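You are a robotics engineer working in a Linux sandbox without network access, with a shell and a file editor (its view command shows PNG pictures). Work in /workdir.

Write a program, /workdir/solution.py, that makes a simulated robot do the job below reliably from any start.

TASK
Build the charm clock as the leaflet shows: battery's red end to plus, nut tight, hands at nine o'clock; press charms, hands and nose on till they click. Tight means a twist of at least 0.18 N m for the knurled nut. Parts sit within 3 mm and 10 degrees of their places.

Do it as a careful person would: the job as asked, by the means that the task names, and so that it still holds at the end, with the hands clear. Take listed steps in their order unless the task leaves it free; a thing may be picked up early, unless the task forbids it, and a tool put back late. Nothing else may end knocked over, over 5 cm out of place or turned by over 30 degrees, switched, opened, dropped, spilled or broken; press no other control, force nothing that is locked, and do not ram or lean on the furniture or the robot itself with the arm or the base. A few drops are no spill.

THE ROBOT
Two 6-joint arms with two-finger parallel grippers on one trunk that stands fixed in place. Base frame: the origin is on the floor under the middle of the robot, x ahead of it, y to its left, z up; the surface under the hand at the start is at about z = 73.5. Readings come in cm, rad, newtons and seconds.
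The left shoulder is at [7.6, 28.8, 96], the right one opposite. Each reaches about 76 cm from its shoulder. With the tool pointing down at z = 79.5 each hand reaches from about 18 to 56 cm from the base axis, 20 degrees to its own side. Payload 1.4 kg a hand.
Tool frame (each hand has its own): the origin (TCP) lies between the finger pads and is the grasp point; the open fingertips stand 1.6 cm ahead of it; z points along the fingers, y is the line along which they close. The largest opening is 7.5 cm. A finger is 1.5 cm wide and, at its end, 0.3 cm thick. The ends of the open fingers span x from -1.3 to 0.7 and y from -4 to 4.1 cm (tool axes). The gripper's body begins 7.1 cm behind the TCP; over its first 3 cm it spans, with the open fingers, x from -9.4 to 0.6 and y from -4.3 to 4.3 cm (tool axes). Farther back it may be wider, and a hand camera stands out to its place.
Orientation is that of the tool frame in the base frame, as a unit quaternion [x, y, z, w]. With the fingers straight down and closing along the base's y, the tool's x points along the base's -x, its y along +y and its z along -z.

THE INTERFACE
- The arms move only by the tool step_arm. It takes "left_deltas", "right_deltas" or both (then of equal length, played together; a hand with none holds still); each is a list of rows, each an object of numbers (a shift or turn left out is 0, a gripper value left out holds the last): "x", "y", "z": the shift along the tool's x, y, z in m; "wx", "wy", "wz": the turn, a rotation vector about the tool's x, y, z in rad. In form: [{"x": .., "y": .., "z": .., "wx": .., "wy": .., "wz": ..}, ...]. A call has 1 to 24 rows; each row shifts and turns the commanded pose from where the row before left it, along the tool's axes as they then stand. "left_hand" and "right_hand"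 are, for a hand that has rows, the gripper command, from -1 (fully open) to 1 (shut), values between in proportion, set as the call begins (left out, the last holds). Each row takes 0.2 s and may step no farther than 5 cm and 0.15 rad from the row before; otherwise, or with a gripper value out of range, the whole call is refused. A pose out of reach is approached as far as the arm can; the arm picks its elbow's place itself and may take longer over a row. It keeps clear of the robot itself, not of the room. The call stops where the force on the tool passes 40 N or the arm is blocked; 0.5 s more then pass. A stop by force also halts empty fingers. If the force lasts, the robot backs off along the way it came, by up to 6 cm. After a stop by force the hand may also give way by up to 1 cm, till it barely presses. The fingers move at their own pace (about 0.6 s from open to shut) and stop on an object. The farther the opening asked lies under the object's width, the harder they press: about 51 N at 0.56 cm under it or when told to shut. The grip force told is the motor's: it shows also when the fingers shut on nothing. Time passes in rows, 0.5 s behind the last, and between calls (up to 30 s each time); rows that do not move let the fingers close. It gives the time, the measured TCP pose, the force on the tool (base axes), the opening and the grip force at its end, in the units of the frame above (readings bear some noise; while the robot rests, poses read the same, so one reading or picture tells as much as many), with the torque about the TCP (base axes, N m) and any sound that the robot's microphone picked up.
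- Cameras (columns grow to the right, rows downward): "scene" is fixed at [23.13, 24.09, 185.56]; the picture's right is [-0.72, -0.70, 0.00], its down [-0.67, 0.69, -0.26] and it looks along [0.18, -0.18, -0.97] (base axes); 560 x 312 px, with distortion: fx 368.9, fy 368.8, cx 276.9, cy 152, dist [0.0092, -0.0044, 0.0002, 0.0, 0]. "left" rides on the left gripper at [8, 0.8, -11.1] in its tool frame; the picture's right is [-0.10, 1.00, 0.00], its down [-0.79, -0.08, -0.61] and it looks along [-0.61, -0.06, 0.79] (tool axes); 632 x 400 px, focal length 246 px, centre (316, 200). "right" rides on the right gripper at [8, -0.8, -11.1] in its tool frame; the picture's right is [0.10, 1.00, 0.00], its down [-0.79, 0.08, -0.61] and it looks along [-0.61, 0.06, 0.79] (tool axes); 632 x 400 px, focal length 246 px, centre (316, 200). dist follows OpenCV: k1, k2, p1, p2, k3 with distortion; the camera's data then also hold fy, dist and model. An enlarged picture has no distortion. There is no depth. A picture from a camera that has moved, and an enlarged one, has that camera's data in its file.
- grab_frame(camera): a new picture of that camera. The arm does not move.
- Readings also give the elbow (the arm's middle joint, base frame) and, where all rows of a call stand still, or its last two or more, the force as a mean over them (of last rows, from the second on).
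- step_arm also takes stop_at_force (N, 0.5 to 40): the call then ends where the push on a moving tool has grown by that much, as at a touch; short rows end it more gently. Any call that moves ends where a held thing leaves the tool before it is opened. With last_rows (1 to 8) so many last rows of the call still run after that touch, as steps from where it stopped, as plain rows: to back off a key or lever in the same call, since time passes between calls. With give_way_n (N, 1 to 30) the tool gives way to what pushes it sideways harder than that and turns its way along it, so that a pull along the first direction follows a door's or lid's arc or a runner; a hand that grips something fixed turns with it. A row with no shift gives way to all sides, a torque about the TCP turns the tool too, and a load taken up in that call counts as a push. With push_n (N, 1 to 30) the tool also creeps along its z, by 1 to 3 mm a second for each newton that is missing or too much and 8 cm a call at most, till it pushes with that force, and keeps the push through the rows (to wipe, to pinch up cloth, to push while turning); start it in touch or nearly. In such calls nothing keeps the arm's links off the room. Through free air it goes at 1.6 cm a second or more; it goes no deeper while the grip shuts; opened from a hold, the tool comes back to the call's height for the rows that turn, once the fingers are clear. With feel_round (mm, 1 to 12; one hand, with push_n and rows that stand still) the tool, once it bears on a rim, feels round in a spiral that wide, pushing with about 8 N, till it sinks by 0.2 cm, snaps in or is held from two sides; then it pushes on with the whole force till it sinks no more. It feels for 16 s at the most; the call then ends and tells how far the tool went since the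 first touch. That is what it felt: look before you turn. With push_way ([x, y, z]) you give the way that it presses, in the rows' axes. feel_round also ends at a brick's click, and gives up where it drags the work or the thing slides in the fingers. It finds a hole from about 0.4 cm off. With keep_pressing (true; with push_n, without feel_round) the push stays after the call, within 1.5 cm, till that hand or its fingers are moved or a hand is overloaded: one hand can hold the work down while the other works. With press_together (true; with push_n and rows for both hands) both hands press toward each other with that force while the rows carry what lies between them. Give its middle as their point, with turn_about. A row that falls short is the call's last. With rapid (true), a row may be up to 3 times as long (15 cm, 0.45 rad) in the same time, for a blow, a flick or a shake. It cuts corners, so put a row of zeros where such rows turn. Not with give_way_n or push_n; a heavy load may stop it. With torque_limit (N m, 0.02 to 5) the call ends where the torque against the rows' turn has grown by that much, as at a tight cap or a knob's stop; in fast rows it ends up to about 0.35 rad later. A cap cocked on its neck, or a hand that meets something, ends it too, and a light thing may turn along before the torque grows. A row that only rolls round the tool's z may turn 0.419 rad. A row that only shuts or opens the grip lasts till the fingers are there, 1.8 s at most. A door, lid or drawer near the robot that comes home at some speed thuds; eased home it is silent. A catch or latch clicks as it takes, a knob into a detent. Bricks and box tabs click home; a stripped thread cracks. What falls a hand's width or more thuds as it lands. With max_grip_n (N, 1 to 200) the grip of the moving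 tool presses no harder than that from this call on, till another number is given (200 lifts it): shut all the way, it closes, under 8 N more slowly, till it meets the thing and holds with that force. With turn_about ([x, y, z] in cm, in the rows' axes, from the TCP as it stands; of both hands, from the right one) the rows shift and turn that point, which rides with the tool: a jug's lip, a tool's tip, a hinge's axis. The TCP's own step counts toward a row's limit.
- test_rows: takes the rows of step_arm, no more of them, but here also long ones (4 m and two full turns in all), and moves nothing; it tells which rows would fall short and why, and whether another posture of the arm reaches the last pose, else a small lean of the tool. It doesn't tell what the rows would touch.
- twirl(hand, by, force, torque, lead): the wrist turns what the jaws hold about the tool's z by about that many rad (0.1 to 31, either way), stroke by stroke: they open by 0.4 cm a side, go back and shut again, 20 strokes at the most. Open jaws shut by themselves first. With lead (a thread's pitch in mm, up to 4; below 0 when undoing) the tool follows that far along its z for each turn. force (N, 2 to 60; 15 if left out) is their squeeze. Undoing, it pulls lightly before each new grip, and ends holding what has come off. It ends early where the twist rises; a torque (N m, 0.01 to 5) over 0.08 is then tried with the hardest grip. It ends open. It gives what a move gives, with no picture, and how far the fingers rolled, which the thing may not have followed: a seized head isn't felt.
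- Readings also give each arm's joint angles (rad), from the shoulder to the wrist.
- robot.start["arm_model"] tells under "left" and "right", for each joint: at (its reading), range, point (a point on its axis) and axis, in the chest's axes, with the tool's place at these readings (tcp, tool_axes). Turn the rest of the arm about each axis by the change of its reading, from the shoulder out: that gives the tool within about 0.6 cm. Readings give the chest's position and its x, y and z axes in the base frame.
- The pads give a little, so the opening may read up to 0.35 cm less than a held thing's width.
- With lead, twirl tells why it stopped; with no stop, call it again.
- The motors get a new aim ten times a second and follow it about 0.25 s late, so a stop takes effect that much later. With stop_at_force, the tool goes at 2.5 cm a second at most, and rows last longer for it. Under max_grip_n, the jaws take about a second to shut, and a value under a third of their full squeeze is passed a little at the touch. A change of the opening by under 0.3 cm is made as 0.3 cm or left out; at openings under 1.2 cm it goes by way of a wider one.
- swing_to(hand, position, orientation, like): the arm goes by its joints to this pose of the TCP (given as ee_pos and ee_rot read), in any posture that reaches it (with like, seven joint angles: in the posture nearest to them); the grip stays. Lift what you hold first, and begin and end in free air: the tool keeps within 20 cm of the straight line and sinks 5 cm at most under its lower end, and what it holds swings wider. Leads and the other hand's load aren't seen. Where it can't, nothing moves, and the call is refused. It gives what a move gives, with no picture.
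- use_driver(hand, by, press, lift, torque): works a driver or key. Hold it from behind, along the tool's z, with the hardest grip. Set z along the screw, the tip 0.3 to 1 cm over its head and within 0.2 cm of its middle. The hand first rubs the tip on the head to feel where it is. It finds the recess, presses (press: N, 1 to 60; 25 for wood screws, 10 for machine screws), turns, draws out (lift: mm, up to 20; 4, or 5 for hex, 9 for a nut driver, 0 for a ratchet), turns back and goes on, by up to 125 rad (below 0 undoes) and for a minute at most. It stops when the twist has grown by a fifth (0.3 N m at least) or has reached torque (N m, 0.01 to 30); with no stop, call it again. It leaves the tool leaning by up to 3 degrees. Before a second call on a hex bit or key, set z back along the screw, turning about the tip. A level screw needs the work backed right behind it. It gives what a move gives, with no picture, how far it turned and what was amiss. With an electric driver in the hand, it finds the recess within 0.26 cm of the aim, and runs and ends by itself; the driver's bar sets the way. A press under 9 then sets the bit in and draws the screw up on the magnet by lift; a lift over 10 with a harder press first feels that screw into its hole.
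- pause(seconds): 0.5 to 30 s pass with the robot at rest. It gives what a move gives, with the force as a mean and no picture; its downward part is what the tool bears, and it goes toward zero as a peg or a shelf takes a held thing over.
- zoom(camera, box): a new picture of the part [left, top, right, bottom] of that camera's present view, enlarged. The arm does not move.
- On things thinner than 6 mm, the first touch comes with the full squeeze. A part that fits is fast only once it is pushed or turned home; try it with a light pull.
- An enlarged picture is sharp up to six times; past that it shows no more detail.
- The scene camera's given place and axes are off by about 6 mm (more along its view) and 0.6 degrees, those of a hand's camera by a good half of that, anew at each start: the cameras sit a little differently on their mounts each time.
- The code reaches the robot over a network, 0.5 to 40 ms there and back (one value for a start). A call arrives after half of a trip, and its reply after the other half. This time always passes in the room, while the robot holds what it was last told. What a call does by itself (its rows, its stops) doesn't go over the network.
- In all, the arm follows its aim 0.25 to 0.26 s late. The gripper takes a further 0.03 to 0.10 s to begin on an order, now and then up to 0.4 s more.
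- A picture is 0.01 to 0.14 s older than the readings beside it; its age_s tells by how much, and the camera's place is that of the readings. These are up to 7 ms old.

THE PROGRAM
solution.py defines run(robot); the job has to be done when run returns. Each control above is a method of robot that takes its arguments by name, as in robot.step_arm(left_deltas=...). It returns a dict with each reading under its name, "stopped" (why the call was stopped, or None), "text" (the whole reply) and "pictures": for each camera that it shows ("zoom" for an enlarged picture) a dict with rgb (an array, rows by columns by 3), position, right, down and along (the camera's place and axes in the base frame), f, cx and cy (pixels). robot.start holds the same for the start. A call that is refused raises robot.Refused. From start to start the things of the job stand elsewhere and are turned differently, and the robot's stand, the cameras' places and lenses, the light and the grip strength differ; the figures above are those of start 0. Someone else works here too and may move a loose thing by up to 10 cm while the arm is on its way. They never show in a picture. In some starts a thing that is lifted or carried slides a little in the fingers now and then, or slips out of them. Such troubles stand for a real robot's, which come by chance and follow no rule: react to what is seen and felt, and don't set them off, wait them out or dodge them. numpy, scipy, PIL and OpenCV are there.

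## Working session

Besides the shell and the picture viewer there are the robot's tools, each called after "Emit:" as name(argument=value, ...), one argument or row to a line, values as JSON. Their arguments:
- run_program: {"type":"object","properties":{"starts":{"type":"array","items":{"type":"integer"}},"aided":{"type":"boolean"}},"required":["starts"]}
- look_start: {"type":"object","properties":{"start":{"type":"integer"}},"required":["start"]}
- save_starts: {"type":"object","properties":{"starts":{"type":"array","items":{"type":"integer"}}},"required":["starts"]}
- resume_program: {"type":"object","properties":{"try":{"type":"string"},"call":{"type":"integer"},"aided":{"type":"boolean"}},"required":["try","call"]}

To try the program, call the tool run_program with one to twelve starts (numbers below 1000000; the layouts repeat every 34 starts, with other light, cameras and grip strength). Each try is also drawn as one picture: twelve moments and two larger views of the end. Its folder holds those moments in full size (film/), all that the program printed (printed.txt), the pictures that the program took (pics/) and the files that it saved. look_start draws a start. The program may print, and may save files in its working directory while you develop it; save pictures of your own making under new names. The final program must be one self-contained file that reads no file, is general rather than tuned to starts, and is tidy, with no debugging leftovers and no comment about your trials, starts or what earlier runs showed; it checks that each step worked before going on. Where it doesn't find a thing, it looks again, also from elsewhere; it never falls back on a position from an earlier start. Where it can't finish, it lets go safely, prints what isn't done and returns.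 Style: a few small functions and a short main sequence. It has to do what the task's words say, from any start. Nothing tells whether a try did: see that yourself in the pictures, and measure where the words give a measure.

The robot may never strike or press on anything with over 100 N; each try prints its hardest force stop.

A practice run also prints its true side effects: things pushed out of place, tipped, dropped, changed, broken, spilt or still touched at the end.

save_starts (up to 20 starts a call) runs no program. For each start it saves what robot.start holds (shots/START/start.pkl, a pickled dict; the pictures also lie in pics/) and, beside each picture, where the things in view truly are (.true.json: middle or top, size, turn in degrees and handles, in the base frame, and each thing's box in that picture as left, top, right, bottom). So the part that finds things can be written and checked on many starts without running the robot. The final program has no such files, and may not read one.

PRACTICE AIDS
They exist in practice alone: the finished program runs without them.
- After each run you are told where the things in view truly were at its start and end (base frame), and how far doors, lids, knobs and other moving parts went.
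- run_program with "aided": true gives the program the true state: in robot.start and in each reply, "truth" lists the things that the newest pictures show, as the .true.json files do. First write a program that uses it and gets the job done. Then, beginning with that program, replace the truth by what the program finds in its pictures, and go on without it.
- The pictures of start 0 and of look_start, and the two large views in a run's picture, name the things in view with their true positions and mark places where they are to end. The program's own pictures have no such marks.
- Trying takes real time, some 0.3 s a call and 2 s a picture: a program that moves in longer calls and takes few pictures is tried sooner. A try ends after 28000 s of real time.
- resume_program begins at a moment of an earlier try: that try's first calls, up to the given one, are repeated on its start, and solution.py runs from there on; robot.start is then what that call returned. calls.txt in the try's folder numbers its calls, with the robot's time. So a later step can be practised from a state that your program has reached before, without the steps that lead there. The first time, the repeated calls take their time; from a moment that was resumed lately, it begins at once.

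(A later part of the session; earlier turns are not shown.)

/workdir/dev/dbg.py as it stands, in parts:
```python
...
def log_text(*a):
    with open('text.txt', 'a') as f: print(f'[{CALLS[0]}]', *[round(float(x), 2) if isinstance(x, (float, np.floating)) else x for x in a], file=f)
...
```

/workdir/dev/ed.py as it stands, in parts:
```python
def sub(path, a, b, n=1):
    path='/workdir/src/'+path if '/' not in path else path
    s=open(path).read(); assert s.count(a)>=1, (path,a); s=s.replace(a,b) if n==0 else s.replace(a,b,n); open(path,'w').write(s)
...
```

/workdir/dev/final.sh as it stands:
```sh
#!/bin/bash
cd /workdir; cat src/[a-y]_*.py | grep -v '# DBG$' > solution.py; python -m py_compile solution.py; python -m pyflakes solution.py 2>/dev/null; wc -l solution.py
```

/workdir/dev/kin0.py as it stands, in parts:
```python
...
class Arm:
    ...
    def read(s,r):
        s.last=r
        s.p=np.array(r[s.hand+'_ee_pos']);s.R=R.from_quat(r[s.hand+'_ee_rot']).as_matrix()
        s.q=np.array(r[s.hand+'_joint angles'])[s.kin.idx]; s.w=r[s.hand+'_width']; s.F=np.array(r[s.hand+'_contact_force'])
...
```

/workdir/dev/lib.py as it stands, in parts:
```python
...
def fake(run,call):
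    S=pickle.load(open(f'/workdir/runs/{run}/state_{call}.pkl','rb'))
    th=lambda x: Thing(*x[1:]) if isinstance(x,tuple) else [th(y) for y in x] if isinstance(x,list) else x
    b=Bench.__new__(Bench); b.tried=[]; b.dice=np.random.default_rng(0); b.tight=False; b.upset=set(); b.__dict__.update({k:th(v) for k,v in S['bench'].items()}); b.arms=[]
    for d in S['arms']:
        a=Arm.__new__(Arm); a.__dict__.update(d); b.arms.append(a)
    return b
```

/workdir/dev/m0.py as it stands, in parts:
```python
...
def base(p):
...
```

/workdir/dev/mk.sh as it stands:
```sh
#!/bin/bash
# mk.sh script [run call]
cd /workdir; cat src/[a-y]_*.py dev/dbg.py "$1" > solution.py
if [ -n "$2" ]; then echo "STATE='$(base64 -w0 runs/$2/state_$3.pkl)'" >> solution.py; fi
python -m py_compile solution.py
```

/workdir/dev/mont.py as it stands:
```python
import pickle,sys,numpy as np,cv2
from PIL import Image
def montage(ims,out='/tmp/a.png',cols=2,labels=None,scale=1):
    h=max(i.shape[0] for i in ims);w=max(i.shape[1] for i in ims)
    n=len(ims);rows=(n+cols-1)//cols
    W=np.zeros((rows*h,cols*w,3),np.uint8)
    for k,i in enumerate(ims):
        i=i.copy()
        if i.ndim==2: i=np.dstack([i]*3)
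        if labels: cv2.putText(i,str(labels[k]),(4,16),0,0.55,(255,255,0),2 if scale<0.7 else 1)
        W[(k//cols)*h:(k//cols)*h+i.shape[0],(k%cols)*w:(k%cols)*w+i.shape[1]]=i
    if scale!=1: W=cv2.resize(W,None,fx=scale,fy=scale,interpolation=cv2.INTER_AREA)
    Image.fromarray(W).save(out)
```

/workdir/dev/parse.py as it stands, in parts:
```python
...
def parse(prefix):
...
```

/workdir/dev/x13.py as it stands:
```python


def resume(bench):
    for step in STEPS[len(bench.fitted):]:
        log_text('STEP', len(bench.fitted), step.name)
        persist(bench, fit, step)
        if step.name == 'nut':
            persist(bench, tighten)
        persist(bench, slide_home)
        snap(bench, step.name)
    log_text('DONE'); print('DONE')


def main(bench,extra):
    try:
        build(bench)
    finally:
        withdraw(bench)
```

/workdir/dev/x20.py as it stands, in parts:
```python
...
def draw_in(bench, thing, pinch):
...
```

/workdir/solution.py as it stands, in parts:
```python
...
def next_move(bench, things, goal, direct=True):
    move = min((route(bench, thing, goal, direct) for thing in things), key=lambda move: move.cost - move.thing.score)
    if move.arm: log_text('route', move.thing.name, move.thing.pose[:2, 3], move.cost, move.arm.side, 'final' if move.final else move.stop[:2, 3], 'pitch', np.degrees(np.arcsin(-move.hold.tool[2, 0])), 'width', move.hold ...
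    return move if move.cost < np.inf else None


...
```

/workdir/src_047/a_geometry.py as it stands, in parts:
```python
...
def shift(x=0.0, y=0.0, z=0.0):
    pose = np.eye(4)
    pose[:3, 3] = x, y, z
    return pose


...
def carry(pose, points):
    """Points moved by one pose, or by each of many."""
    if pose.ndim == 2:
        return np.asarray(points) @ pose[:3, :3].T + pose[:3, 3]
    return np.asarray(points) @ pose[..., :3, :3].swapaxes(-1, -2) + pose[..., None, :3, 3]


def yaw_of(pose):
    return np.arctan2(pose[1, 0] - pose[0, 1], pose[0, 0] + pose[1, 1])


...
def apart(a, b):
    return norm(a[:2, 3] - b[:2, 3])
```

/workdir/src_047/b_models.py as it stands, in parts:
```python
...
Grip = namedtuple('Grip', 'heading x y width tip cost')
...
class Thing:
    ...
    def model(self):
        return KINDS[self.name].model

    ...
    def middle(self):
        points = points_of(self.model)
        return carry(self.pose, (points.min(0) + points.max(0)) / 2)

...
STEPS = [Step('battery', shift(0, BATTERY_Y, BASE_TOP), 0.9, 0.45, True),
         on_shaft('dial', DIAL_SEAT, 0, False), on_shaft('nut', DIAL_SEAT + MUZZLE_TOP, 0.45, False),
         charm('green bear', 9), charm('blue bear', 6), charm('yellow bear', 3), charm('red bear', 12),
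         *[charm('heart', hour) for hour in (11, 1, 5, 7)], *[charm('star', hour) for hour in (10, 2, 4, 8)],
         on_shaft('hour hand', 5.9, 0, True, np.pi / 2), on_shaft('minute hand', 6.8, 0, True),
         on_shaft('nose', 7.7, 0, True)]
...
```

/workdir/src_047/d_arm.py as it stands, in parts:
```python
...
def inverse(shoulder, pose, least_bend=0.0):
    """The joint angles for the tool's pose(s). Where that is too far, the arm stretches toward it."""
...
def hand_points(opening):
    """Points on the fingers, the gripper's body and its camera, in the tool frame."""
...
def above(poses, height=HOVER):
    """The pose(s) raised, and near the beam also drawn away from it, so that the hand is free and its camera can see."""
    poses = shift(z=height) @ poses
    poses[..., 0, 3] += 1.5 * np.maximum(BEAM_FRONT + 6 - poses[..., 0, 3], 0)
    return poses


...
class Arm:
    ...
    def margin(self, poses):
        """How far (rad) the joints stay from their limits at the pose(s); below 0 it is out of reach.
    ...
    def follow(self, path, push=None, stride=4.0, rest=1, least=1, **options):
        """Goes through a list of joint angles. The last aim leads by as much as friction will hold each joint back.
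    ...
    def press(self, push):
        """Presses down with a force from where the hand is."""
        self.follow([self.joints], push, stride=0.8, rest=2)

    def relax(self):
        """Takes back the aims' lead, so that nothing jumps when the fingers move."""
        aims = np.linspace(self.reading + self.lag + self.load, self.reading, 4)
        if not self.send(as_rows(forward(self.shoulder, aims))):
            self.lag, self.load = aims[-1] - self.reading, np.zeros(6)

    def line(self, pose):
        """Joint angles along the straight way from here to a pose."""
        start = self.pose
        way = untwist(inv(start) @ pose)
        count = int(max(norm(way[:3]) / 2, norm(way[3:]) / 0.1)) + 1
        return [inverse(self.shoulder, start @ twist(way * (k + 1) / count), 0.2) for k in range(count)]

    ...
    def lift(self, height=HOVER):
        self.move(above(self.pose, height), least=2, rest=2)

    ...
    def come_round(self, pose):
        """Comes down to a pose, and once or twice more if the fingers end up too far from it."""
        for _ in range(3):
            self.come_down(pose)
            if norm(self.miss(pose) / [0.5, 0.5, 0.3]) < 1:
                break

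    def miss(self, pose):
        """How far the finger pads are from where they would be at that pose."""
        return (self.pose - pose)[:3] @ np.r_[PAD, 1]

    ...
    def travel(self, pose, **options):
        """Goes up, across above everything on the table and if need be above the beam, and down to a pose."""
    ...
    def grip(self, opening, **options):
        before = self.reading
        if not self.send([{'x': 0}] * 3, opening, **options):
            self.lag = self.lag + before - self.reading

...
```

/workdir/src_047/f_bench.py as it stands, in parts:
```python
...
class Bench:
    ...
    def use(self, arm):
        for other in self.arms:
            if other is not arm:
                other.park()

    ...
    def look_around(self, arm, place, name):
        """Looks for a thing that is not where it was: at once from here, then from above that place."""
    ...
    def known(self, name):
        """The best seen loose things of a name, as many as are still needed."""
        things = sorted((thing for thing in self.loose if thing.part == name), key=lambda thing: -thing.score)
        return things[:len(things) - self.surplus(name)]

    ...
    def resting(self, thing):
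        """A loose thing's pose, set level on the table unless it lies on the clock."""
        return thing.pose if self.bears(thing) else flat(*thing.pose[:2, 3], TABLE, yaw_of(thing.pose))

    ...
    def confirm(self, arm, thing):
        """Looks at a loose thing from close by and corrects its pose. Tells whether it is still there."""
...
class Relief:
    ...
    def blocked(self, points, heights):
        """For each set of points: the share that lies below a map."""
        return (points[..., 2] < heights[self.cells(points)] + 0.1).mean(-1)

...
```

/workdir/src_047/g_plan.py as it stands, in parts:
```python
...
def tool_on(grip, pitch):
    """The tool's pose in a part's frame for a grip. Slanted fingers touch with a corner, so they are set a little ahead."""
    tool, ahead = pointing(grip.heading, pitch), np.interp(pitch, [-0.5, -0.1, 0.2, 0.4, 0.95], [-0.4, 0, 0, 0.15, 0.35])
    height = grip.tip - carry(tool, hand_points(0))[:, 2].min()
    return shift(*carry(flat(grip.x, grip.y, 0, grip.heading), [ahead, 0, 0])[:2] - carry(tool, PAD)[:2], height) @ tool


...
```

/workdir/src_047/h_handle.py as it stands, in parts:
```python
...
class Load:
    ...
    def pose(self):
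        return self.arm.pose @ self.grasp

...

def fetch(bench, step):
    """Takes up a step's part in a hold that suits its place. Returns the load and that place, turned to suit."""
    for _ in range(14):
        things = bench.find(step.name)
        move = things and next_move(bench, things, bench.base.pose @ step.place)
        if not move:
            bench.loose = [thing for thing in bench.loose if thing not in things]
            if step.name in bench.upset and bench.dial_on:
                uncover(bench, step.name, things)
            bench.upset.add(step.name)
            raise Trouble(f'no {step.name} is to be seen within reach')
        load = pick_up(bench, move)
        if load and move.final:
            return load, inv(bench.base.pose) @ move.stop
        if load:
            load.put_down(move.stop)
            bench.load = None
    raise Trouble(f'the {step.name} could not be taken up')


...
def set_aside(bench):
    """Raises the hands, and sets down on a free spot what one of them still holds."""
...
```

```bash
cd /workdir; python - <<'E'
exec(open('/workdir/dev/ed.py').read())
sub('h_handle.py',"""def fetch(bench, step):
""",'''def draw_in(bench, thing):
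    """Pinches the blade of a clock hand whose hub lies beyond reach, and pulls it nearer. Tells whether that could be tried."""
    arm = min(bench.arms, key=lambda arm: apart(arm.shoulder, thing.pose))
    heading = np.arctan2(*(thing.pose - arm.shoulder)[1::-1, 3])
    half_width, length, _ = thing.model[0].pieces[0].max(0)
    pull = shift(-7 * np.cos(heading), -7 * np.sin(heading))

    def pinch():
        return shift(*carry(bench.resting(thing), [0, length - 1.4, 0])) @ tool_on(Grip(heading, 0, 0, 0, 0.3, 0), 0.92)

    relief, way = bench.relief(thing), carry(np.linspace(pinch(), pull @ pinch(), 8), hand_points(2))
    if thing.share < 0.75 or arm.margin(pinch()) < -0.06 or relief.blocked(way, relief.heights).any():
        return False
    bench.use(arm)
    arm.travel(above(pinch()), opening=2)
    if bench.confirm(arm, thing):
        arm.come_round(pinch())
        arm.press(3)
        arm.grip(1.2)
        arm.grip(2 * half_width - 0.2)
        log_text('pinch', arm.miss(pinch()), arm.opening, arm.reply[arm.side + '_grip_force'])  # DBG
        arm.follow(arm.line(pull @ arm.pose), 2, stride=0.7, rest=2)
        arm.relax()
        arm.grip(2)
        arm.lift()
    bench.loose.remove(thing)
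    bench.look_around(arm, thing.middle, thing.part)
    log_text('drawn', thing.middle, [t.middle for t in bench.known(thing.part)])  # DBG
    return True


def fetch(bench, step):
''')
sub('h_handle.py',"""        if not move:
            bench.loose = [thing""","""        if not move and things and step.name.endswith('hand') and draw_in(bench, things[0]):
            continue
        if not move:
            bench.loose = [thing""")
E
cat > dev/x21.py <<'E'


def resume(bench):
    pass


def main(bench, extra):
    load, place = fetch(bench, STEPS[-2])
    log_text('FETCHED', load.pose[:3, 3])
    set_aside(bench)
E
dev/mk.sh dev/x21.py 048_start27 81
```

```text
(no output)
```

Emit:
resume_program(
  try="048_start27",
  call=81,
  aided=true,
)

```text
start 27: the program ran to its end; ended at 176 s after 0 calls; force stops 0; side effects: none; picture: runs/053_start27/film.png
truly, at the start (base frame, cm): bear face dial middle [37.4, 50.9, 74.3], turned -37.0 degrees; clock battery middle [58.1, 40.1, 74.2], turned -95.0 degrees; knurled nut middle [66.5, 11.9, 73.9], turned 43.0 degrees; red bear charm middle [44.4, -10.4, 74.0], turned 165.0 degrees; pink heart charm middle [29.2, 17.9, 74.0], turned -116.0 degrees; gold star charm middle [48.0, -1.3, 74.0], turned -38.0 degrees; yellow bear charm middle [24.2, -13.4, 74.0], turned 89.0 degrees; gold star charm middle [54.4, -10.4, 74.0], turned -78.0 degrees; pink heart charm middle [38.8, -9.0, 74.0], turned -66.0 degrees; blue bear charm middle [26.8, 6.2, 74.0], turned -39.0 degrees; pink heart charm middle [36.5, -3.0, 74.0], turned -61.0 degrees; gold star charm middle [23.2, 0.5, 74.0], turned -113.0 degrees; green bear charm middle [59.9, 13.3, 74.0], turned -73.0 degrees; gold star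 charm middle [48.7, -21.1, 74.0], turned 166.0 degrees; pink heart charm middle [41.1, 6.4, 74.0], turned -61.0 degrees; hour hand middle [54.4, 3.5, 73.9], turned -68.0 degrees
truly, at the end (base frame, cm): bear face dial middle [37.4, 50.9, 74.3], turned -37.0 degrees; clock battery middle [58.1, 40.1, 74.2], turned -95.0 degrees; knurled nut middle [66.5, 11.9, 73.9], turned 43.0 degrees; red bear charm middle [44.4, -10.4, 74.0], turned 165.0 degrees; pink heart charm middle [29.2, 17.9, 74.0], turned -116.0 degrees; gold star charm middle [48.0, -1.3, 74.0], turned -38.0 degrees; yellow bear charm middle [24.2, -13.4, 74.0], turned 89.0 degrees; gold star charm middle [54.4, -10.4, 74.0], turned -78.0 degrees; pink heart charm middle [38.8, -9.0, 74.0], turned -66.0 degrees; blue bear charm middle [26.8, 6.2, 74.0], turned -39.0 degrees; pink heart charm middle [36.5, -3.0, 74.0], turned -61.0 degrees; gold star charm middle [23.2, 0.5, 74.0], turned -113.0 degrees; green bear charm middle [59.9, 13.3, 74.0], turned -73.0 degrees; gold star charm middle [48.7, -21.1, 74.0], turned 166.0 degrees; pink heart charm middle [41.1, 6.4, 74.0], turned -61.0 degrees; hour hand middle [54.4, 3.5, 73.9], turned -68.0 degrees
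<run_path>.Trouble: no minute hand is to be seen within reach
```

```bash
cd /workdir; tail -20 runs/053_start27/text.txt | cut -c1-200; python - <<'E'
import sys; sys.path.insert(0,'dev')
exec(open('/workdir/dev/lib.py').read())
b=fake('048_start27',81)
for thing in b.known('minute hand'):
    print(thing.middle,thing.share,np.degrees(yaw_of(thing.pose)))
    arm = min(b.arms, key=lambda arm: apart(arm.shoulder, thing.pose))
    heading = np.arctan2(*(thing.pose - arm.shoulder)[1::-1, 3])
    half_width, length, _ = thing.model[0].pieces[0].max(0)
    pull = shift(-7 * np.cos(heading), -7 * np.sin(heading))
    for pitch in (0.88,0.9,0.92,0.94,0.96):
        p=shift(*carry(b.resting(thing), [0, length - 1.4, 0])) @ tool_on(Grip(heading, 0, 0, 0, 0.3, 0), pitch)
        relief, way = b.relief(thing), carry(np.linspace(p, pull @ p, 8), hand_points(2))
        print(pitch,arm.margin(p),inverse(arm.shoulder,p),relief.blocked(way, relief.heights))
print([(t.name,t.middle.round(0)) for t in b.loose if t.middle[0]>50])
E
```

```text
[81] Traceback (most recent call last):
  File "solution.py", line 1979, in run
    main(bench, extra)
    ~~~~^^^^^^^^^^^^^^
  File "solution.py", line 1989, in main
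    load, place = fetch(bench, STEPS[-2])
                  ~~~~~^^^^^^^^^^^^^^^^^^
  File "solution.py", line 1636, in fetch
    raise Trouble(f'no {step.name} is to be seen within reach')
<run_path>.Trouble: no minute hand is to be seen within reach

[74.02 -6.73 73.79] 1.0 132.55207350376259
0.88 -0.06841858203305282 [0.33 1.63 0.24 0.41 0.03 0.  ] [0. 0. 0. 0. 0. 0. 0. 0.]
0.9 0.01125535782736206 [0.33 1.55 0.42 0.29 0.03 0.  ] [0. 0. 0. 0. 0. 0. 0. 0.]
0.92 0.06365536806992939 [0.33 1.5  0.53 0.2  0.03 0.  ] [0. 0. 0. 0. 0. 0. 0. 0.]
0.94 0.0996461662774987 [0.33 1.46 0.61 0.13 0.03 0.  ] [0. 0. 0. 0. 0. 0. 0. 0.]
0.96 0.12870096338375395 [0.33 1.44 0.68 0.07 0.03 0.  ] [0. 0. 0. 0. 0. 0. 0. 0.]
[('hour hand', array([55.,  4., 74.])), ('green bear', array([60., 13., 74.])), ('nut', array([67., 12., 74.])), ('battery', array([58., 40., 74.])), ('nose', array([64., 33., 74.])), ('star', array([ 55., -11.,  74.])), ('minute hand', array([74., -7., 74.])), ('hour hand', array([75.,  9., 74.]))]
```

```bash
cd /workdir; sed -n 1622,1640p solution.py; cat runs/053_start27/text.txt | head -5 | cut -c1-200; cat dev/dbg.py | tail -70
```

```text
def fetch(bench, step):
    """Takes up a step's part in a hold that suits its place. Returns the load and that place, turned to suit."""
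    for _ in range(14):
        things = bench.find(step.name)
        move = things and next_move(bench, things, bench.base.pose @ step.place)
        if not move and things and step.name.endswith('hand') and draw_in(bench, things[0]):
            continue
        if not move:
            bench.loose = [thing for thing in bench.loose if thing not in things]
            if step.name in bench.upset and bench.dial_on:
                uncover(bench, step.name, things)
            bench.upset.add(step.name)
            raise Trouble(f'no {step.name} is to be seen within reach')
        load = pick_up(bench, move)
        if load and move.final:
            return load, inv(bench.base.pose) @ move.stop
        if load:
[81] Traceback (most recent call last):
  File "solution.py", line 1979, in run
    main(bench, extra)
    ~~~~^^^^^^^^^^^^^^
  File "solution.py", line 1989, in main
import pickle, sys, time, traceback
TAG = ['']
def wrap(angle, period=2 * np.pi): return (angle + period / 2) % period - period / 2
CALLS = [0]
def tag(t): TAG[0] = t
class Counted:
    def __init__(self, robot): self._r = robot; self.start = robot.start; self.Refused = robot.Refused; self.last = robot.start
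    def __getattr__(self, name):
        f = getattr(self._r, name)
        def call(**kw):
            CALLS[0] += 1
            self.last = f(**kw)
            return self.last
        return call
def log(kind, arm, **kw):
    e = dict(kind=kind, call=CALLS[0], tag=TAG[0], side=arm.side, reading=arm.reading, offsets=arm.offsets, pose=arm.pose, lens=arm.lens, opening=arm.opening, truth=arm.robot.last.get('truth'), **kw)
    if kind == 'pic':
        d = dict(kw['data']); d['rgb'] = cv2.imencode('.png', d['rgb'][..., ::-1])[1]; e['data'] = d
    else:
        e['reply'] = {k: v for k, v in arm.reply.items() if k != 'pictures'}
        extra = [l for l in arm.reply['text'].split('\n') if not l.startswith(('time', 'left_', 'right_', 'chest', 'stops so far', 'heard')) and 'joints allow' not in l]
        if any(l.strip() for l in extra): log_text('   >>', ' | '.join(l for l in extra if l.strip())[:400])
    with open('log.pkl', 'ab') as f: pickle.dump(e, f)
np.set_printoptions(precision=2, suppress=True, linewidth=170)
def log_text(*a):
    with open('text.txt', 'a') as f: print(f'[{CALLS[0]}]', *[round(float(x), 2) if isinstance(x, (float, np.floating)) else x for x in a], file=f)
def report(label, load, goal):
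    arm = load.arm; log_text('  ', label, (untwist(inv(goal) @ load.pose) * [10, 10, 10, 57.3, 57.3, 57.3]).round(1), 'F', arm.reply[arm.side + '_contact_force'], arm.reply.get('heard') or '')
def freeze(x):
    if isinstance(x, Thing): return ('Thing', x.name, x.pose, x.share, x.likeness)
    if isinstance(x, list): return [freeze(y) for y in x]
    return x
def thaw(x):
    if isinstance(x, tuple) and len(x) == 5 and isinstance(x[0], str) and x[0] == 'Thing': return Thing(*x[1:])
    if isinstance(x, list): return [thaw(y) for y in x]
    return x
def snap(bench, label, **extra):
    arms = [{k: ({a: b for a, b in v.items() if a != 'pictures'} if k == 'reply' else v) for k, v in arm.__dict__.items() if k != 'robot'} for arm in bench.arms]
    state = dict(call=CALLS[0], arms=arms, bench={k: freeze(v) for k, v in bench.__dict__.items() if k not in ('arms', 'tried', 'dice')}, extra={k: freeze(v) for k, v in extra.items()})
    pickle.dump(state, open(f'state_{CALLS[0]}.pkl', 'wb')); log_text('SNAP', label)
def restore(robot, state):
    CALLS[0] = state['call']
    bench = Bench.__new__(Bench); bench.load = None; bench.tried = []; bench.dice = np.random.default_rng(0); bench.tight = False; bench.upset = set(); bench.__dict__.update({k: thaw(v) for k, v in state['bench'].items()}); bench.arms = []
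    for d in state['arms']:
        arm = Arm.__new__(Arm); arm.load = np.zeros(6); arm.clicked = False; arm.torque = 0; arm.__dict__.update(d); arm.robot = robot; bench.arms.append(arm)
    if not hasattr(bench, 'home'): bench.home = bench.base.pose
    for t in bench.fitted:
        if t.pose[2, 3] > 50: t.pose = [s.place for s in STEPS if s.name == t.name][0]
    return bench, {k: thaw(v) for k, v in state['extra'].items()}
def run(robot):
    robot = Counted(robot)
    try:
        if 'STATE' in globals():
            import base64
            bench, extra = restore(robot, pickle.loads(base64.b64decode(STATE)))
        else:
            bench, extra = Bench(robot), None
        main(bench, extra)
    except Exception:
        log_text(traceback.format_exc()); print(traceback.format_exc().strip().split("\n")[-1][:150])
```

```bash
cd /workdir; python - <<'E'
import sys; sys.path.insert(0,'dev')
exec(open('/workdir/dev/lib.py').read())
b=fake('048_start27',81)
things=b.known('minute hand'); print(things)
print(next_move(b,things,b.base.pose@STEPS[-2].place))
print(draw_in(b,things[0]))
E
grep -n "def draw_in" solution.py
```

```text
[Thing(name='minute hand', pose=array([[-0.68, -0.74, -0.  , 76.01],
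       [ 0.74, -0.68,  0.  , -4.9 ],
       [-0.  , -0.  ,  1.  , 73.39],
       [ 0.  ,  0.  ,  0.  ,  1.  ]]), share=1.0, likeness=0.4376595616340637)]
None
False
1593:def draw_in(bench, thing):
```

```bash
cd /workdir; dev/mk.sh dev/x13.py
```

```text
(no output)
```

Emit:
run_program(
  starts=[27,32,61],
)

```text
start 27: the program ran to its end; ended at 2174 s after 1236 calls; force stops 0; side effects: none; picture: runs/054_start27/film.png
truly, at the start (base frame, cm): bear face dial middle [37.4, 50.9, 74.3], turned -37.0 degrees; clock battery middle [58.1, 40.1, 74.2], turned -95.0 degrees; knurled nut middle [66.5, 11.9, 73.9], turned 43.0 degrees; red bear charm middle [44.4, -10.4, 74.0], turned 165.0 degrees; pink heart charm middle [29.2, 17.9, 74.0], turned -116.0 degrees; gold star charm middle [48.0, -1.3, 74.0], turned -38.0 degrees; yellow bear charm middle [24.2, -13.4, 74.0], turned 89.0 degrees; gold star charm middle [54.4, -10.4, 74.0], turned -78.0 degrees; pink heart charm middle [38.8, -9.0, 74.0], turned -66.0 degrees; blue bear charm middle [26.8, 6.2, 74.0], turned -39.0 degrees; pink heart charm middle [36.5, -3.0, 74.0], turned -61.0 degrees; gold star charm middle [23.2, 0.5, 74.0], turned -113.0 degrees; green bear charm middle [59.9, 13.3, 74.0], turned -73.0 degrees; gold star charm middle [48.7, -21.1, 74.0], turned 166.0 degrees; pink heart charm middle [41.1, 6.4, 74.0], turned -61.0 degrees; hour hand middle [54.4, 3.5, 73.9], turned -68.0 degrees
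truly, at the end (base frame, cm): bear face dial middle [46.0, 19.6, 77.4], turned -91.0 degrees; clock battery middle [40.4, 19.9, 75.5], turned -92.0 degrees; knurled nut middle [46.0, 19.7, 78.7], turned -59.0 degrees; red bear charm middle [54.4, 19.4, 77.8], turned -91.0 degrees; pink heart charm middle [38.6, 15.6, 77.8], turned -92.0 degrees; gold star charm middle [50.4, 26.8, 77.8], turned -20.0 degrees; yellow bear charm middle [45.9, 11.3, 77.8], turned -91.0 degrees; gold star charm middle [49.8, 12.4, 77.8], turned 53.0 degrees; pink heart charm middle [53.0, 15.3, 77.8], turned -90.0 degrees; blue bear charm middle [37.8, 19.8, 77.8], turned -91.0 degrees; pink heart charm middle [53.2, 23.6, 77.8], turned -91.0 degrees; gold star charm middle [42.1, 27.0, 77.8], turned -20.0 degrees; green bear charm middle [46.3, 27.9, 77.8], turned -91.0 degrees; gold star charm middle [41.7, 12.7, 77.8], turned -19.0 degrees; pink heart charm middle [38.8, 23.9, 77.8], turned -92.0 degrees; hour hand middle [46.0, 21.4, 79.8], turned -91.0 degrees
DONE

start 32: the program ran to its end; ended at 2361 s after 1315 calls; force stops 0; side effects: none; picture: runs/054_start32/film.png
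truly, at the start (base frame, cm): bear face dial middle [43.2, 37.9, 74.3], turned 17.0 degrees; clock battery middle [64.8, 23.4, 74.2], turned -142.0 degrees; knurled nut middle [64.6, 11.5, 73.9], turned 175.0 degrees; red bear charm middle [51.7, -17.7, 74.0], turned -91.0 degrees; pink heart charm middle [36.3, 5.8, 74.0], turned -110.0 degrees; gold star charm middle [45.8, -5.8, 74.0], turned -100.0 degrees; yellow bear charm middle [31.4, -24.4, 74.0], turned 107.0 degrees; gold star charm middle [47.1, -31.5, 74.0], turned 140.0 degrees; pink heart charm middle [69.9, -13.4, 74.0], turned -127.0 degrees; blue bear charm middle [34.1, -6.0, 74.0], turned -83.0 degrees; pink heart charm middle [40.9, -3.5, 74.0], turned -62.0 degrees; gold star charm middle [38.8, -22.3, 74.0], turned 17.0 degrees; green bear charm middle [54.6, -3.9, 74.0], turned -62.0 degrees; gold star charm middle [53.6, -24.6, 74.0], turned -127.0 degrees; pink heart charm middle [60.6, -5.1, 74.0], turned -52.0 degrees; hour hand middle [50.7, -11.4, 73.9], turned 5.0 degrees
truly, at the end (base frame, cm): bear face dial middle [50.6, 10.0, 77.4], turned -93.0 degrees; clock battery middle [45.0, 10.2, 75.5], turned -92.0 degrees; knurled nut middle [50.6, 10.0, 78.7], turned -142.0 degrees; red bear charm middle [59.0, 9.7, 77.8], turned -93.0 degrees; pink heart charm middle [57.5, 5.6, 77.8], turned -92.0 degrees; gold star charm middle [55.2, 17.0, 77.8], turned -93.0 degrees; yellow bear charm middle [50.3, 1.7, 77.8], turned -93.0 degrees; gold star charm middle [46.8, 17.5, 77.8], turned -20.0 degrees; pink heart charm middle [43.6, 14.5, 77.8], turned -92.0 degrees; blue bear charm middle [42.4, 10.4, 77.8], turned -93.0 degrees; pink heart charm middle [57.9, 13.9, 77.8],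 turned -92.0 degrees; gold star charm middle [46.3, 3.0, 77.8], turned -92.0 degrees; green bear charm middle [51.1, 18.3, 77.8], turned -93.0 degrees; gold star charm middle [54.6, 2.7, 77.8], turned -93.0 degrees; pink heart charm middle [43.2, 6.2, 77.8], turned -93.0 degrees; hour hand middle [50.7, 11.8, 79.8], turned -93.0 degrees
DONE

start 61: the program ran to its end; ended at 2091 s after 1154 calls; force stops 0; side effects: none; picture: runs/054_start61/film.png
truly, at the start (base frame, cm): bear face dial middle [37.4, 50.9, 74.3], turned -37.0 degrees; clock battery middle [58.1, 40.1, 74.2], turned -95.0 degrees; knurled nut middle [66.5, 11.9, 73.9], turned 43.0 degrees; red bear charm middle [44.4, -10.4, 74.0], turned 165.0 degrees; pink heart charm middle [29.2, 17.9, 74.0], turned -116.0 degrees; gold star charm middle [48.0, -1.3, 74.0], turned -38.0 degrees; yellow bear charm middle [24.2, -13.4, 74.0], turned 89.0 degrees; gold star charm middle [54.4, -10.4, 74.0], turned -78.0 degrees; pink heart charm middle [38.8, -9.0, 74.0], turned -66.0 degrees; blue bear charm middle [26.8, 6.2, 74.0], turned -39.0 degrees; pink heart charm middle [36.5, -3.0, 74.0], turned -61.0 degrees; gold star charm middle [23.2, 0.5, 74.0], turned -113.0 degrees; green bear charm middle [59.9, 13.3, 74.0], turned -73.0 degrees; gold star charm middle [48.7, -21.1, 74.0], turned 166.0 degrees; pink heart charm middle [41.1, 6.4, 74.0], turned -61.0 degrees; hour hand middle [54.4, 3.5, 73.9], turned -68.0 degrees
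truly, at the end (base frame, cm): bear face dial middle [45.8, 19.8, 77.4], turned -90.0 degrees; knurled nut middle [45.7, 19.7, 78.7], turned 23.0 degrees; red bear charm middle [54.1, 19.8, 77.8], turned -91.0 degrees; pink heart charm middle [38.5, 15.7, 77.8], turned -90.0 degrees; gold star charm middle [49.9, 27.1, 77.8], turned -19.0 degrees; yellow bear charm middle [45.8, 11.5, 77.8], turned -91.0 degrees; gold star charm middle [41.6, 12.8, 77.8], turned -18.0 degrees; pink heart charm middle [52.8, 15.6, 77.8], turned -90.0 degrees; blue bear charm middle [37.5, 19.8, 77.8], turned -91.0 degrees; pink heart charm middle [52.9, 23.9, 77.8], turned -90.0 degrees; gold star charm middle [50.0, 12.6, 77.8], turned -90.0 degrees; green bear charm middle [45.8, 28.1, 77.8], turned -90.0 degrees; gold star charm middle [41.7, 27.0, 77.8], turned -90.0 degrees; pink heart charm middle [38.5, 24.0, 77.8], turned -90.0 degrees; hour hand middle [45.7, 21.5, 79.8], turned -90.0 degrees; minute hand middle [48.5, 19.7, 80.8], turned -90.0 degrees
DONE
```

```bash
cd /workdir; for s in 27 61 32; do echo == $s; grep -E "pinch|drawn|TROUBLE|MISTAKEN|DONE" runs/054_start$s/text.txt | cut -c1-200 | head -14; done; grep -A14 "STEP 16" runs/054_start27/text.txt | cut -c1-170 | head -30; python - <<'E'
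import cv2, numpy as np
ims=[cv2.imread(f'/workdir/runs/054_start{s}/film.png') for s in (27,32,61)]
print(ims[0].shape)
h=ims[0].shape[0]
cv2.imwrite('/tmp/a.png',np.vstack([im[int(h*0.58):] for im in ims]))
E
```

```text
== 27
[1096] pinch [ 0.03  0.24 -0.01] 0.25 0.5
[1105] drawn [73.59 -7.15 74.04] [array([74.31, -6.82, 73.85])]
[1114] pinch [-0.21 -0.1  -0.19] 0.45 16.4
[1123] drawn [73.95 -6.9  74.07] [array([68.09, -9.73, 73.99])]
[1234] DONE
== 61
[1037] pinch [ 0.04 -0.26  0.12] 0.25 0.0
[1046] drawn [73.6  -7.1  74.16] [array([74.39, -6.52, 73.9 ])]
[1053] pinch [-0.06 -0.17  0.04] 0.48 12.0
[1062] drawn [74.61 -6.99 74.02] [array([68.6 , -9.57, 73.9 ])]
[1152] DONE
== 32
[1314] DONE
[1086] STEP 16 minute hand
[1091] hover minute hand 0.93 0.54 0.95 [ 0.03 -0.55  0.09] 0.47 z 0.16
[1096] pinch [ 0.03  0.24 -0.01] 0.25 0.5
[1105] drawn [73.59 -7.15 74.04] [array([74.31, -6.82, 73.85])]
[1107] hover minute hand 0.69 0.45 0.84 [-0.36 -0.08  0.22] -0.3 z 0.18
[1114] pinch [-0.21 -0.1  -0.19] 0.45 16.4
[1123] drawn [73.95 -6.9  74.07] [array([68.09, -9.73, 73.99])]
[1123] route minute hand [70.63 -8.81] 2.41 right [36. -8.] pitch 51.0 width 1.48
[1125] hover minute hand 0.91 0.4 0.91 [-0.24 -0.03  0.03] 0.02 z 0.12
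[1128]    round 0.57 by reading [0.   0.09 0.02] seen [-0.01  0.1   0.11]
[1131] gripped 1.36 1.48 [0.01 0.16 0.19] 56.4
[1132] held minute hand [0.56] [ 0.01  0.09 -0.06  0.28  0.12  1.38] 1.36
[1132]    grasp error [-0.02 -0.11  0.17] tips 0.42
[1136] held minute hand [0.55, 0.63, 0.14, 0.17, 0.65, 0.08, 0.09, 0.16, 0.03, 0.03] [0.   0.06 0.   0.16 0.06 0.08] 1.36
[1137] put [-0.02  0.05 -0.06] [-0.7, -1.3, 1.6]
(1000, 1280, 3)
```

View /tmp/a.png

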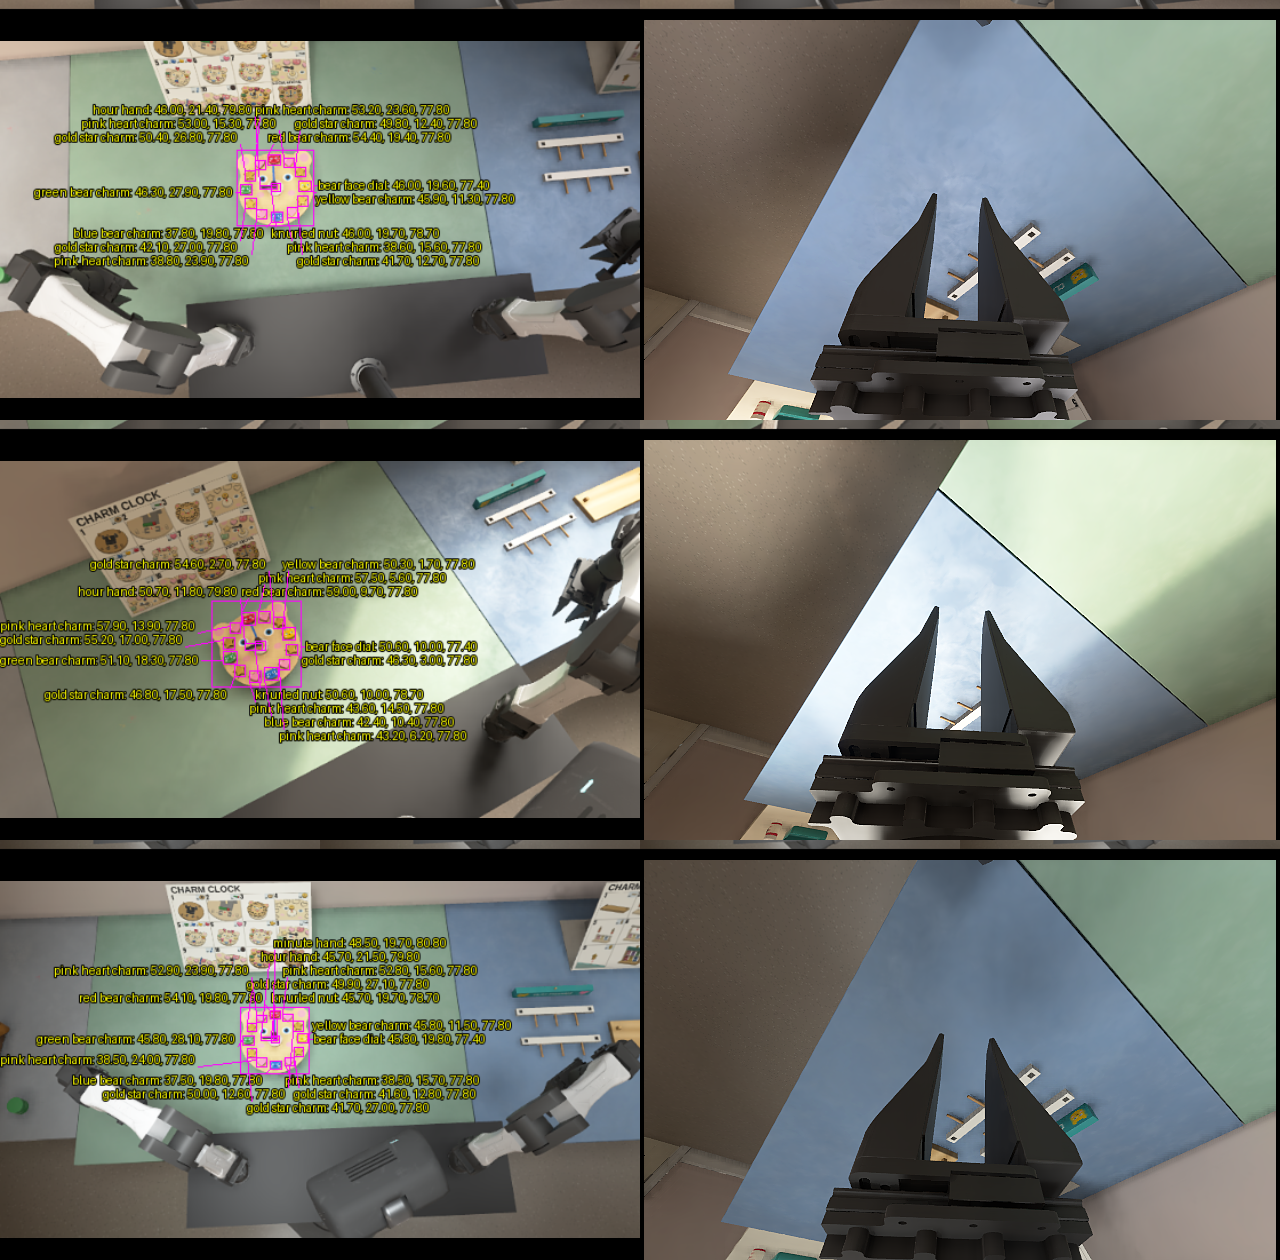

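```bash
cd /workdir; dev/final.sh; awk 'length>130 {print FILENAME": "FNR": "length}' solution.py; grep -nE "log_text|tag\(|snap\(|report\(|log\(|DBG|open\(" solution.py | grep -v "np.log(" | head; python - <<'E'
import ast,builtins,re
s=open('/workdir/solution.py').read(); t=ast.parse(s)
defs={n.name for n in ast.walk(t) if isinstance(n,(ast.FunctionDef,ast.ClassDef))}
stores={n.id for n in ast.walk(t) if isinstance(n,ast.Name) and isinstance(n.ctx,ast.Store)}|{a.arg for n in ast.walk(t) if isinstance(n,ast.arguments) for a in n.args+n.kwonlyargs+[x for x in (n.vararg,n.kwarg) if x]}
loads={n.id for n in ast.walk(t) if isinstance(n,ast.Name) and isinstance(n.ctx,ast.Load)}|{n.attr for n in ast.walk(t) if isinstance(n,ast.Attribute)}
imps={(a.asname or a.name) for n in ast.walk(t) if isinstance(n,(ast.Import,ast.ImportFrom)) for a in n.names}
print('unused',(defs|stores|imps)-loads)
print('undefined',{n.id for n in ast.walk(t) if isinstance(n,ast.Name) and isinstance(n.ctx,ast.Load)}-defs-stores-imps-set(dir(builtins)))
E
cp -r src src_055; cp solution.py dev/final_055.py
```

```text
1877 solution.py
unused {'_', '__init__', 'run'}
undefined {'trouble'}
```

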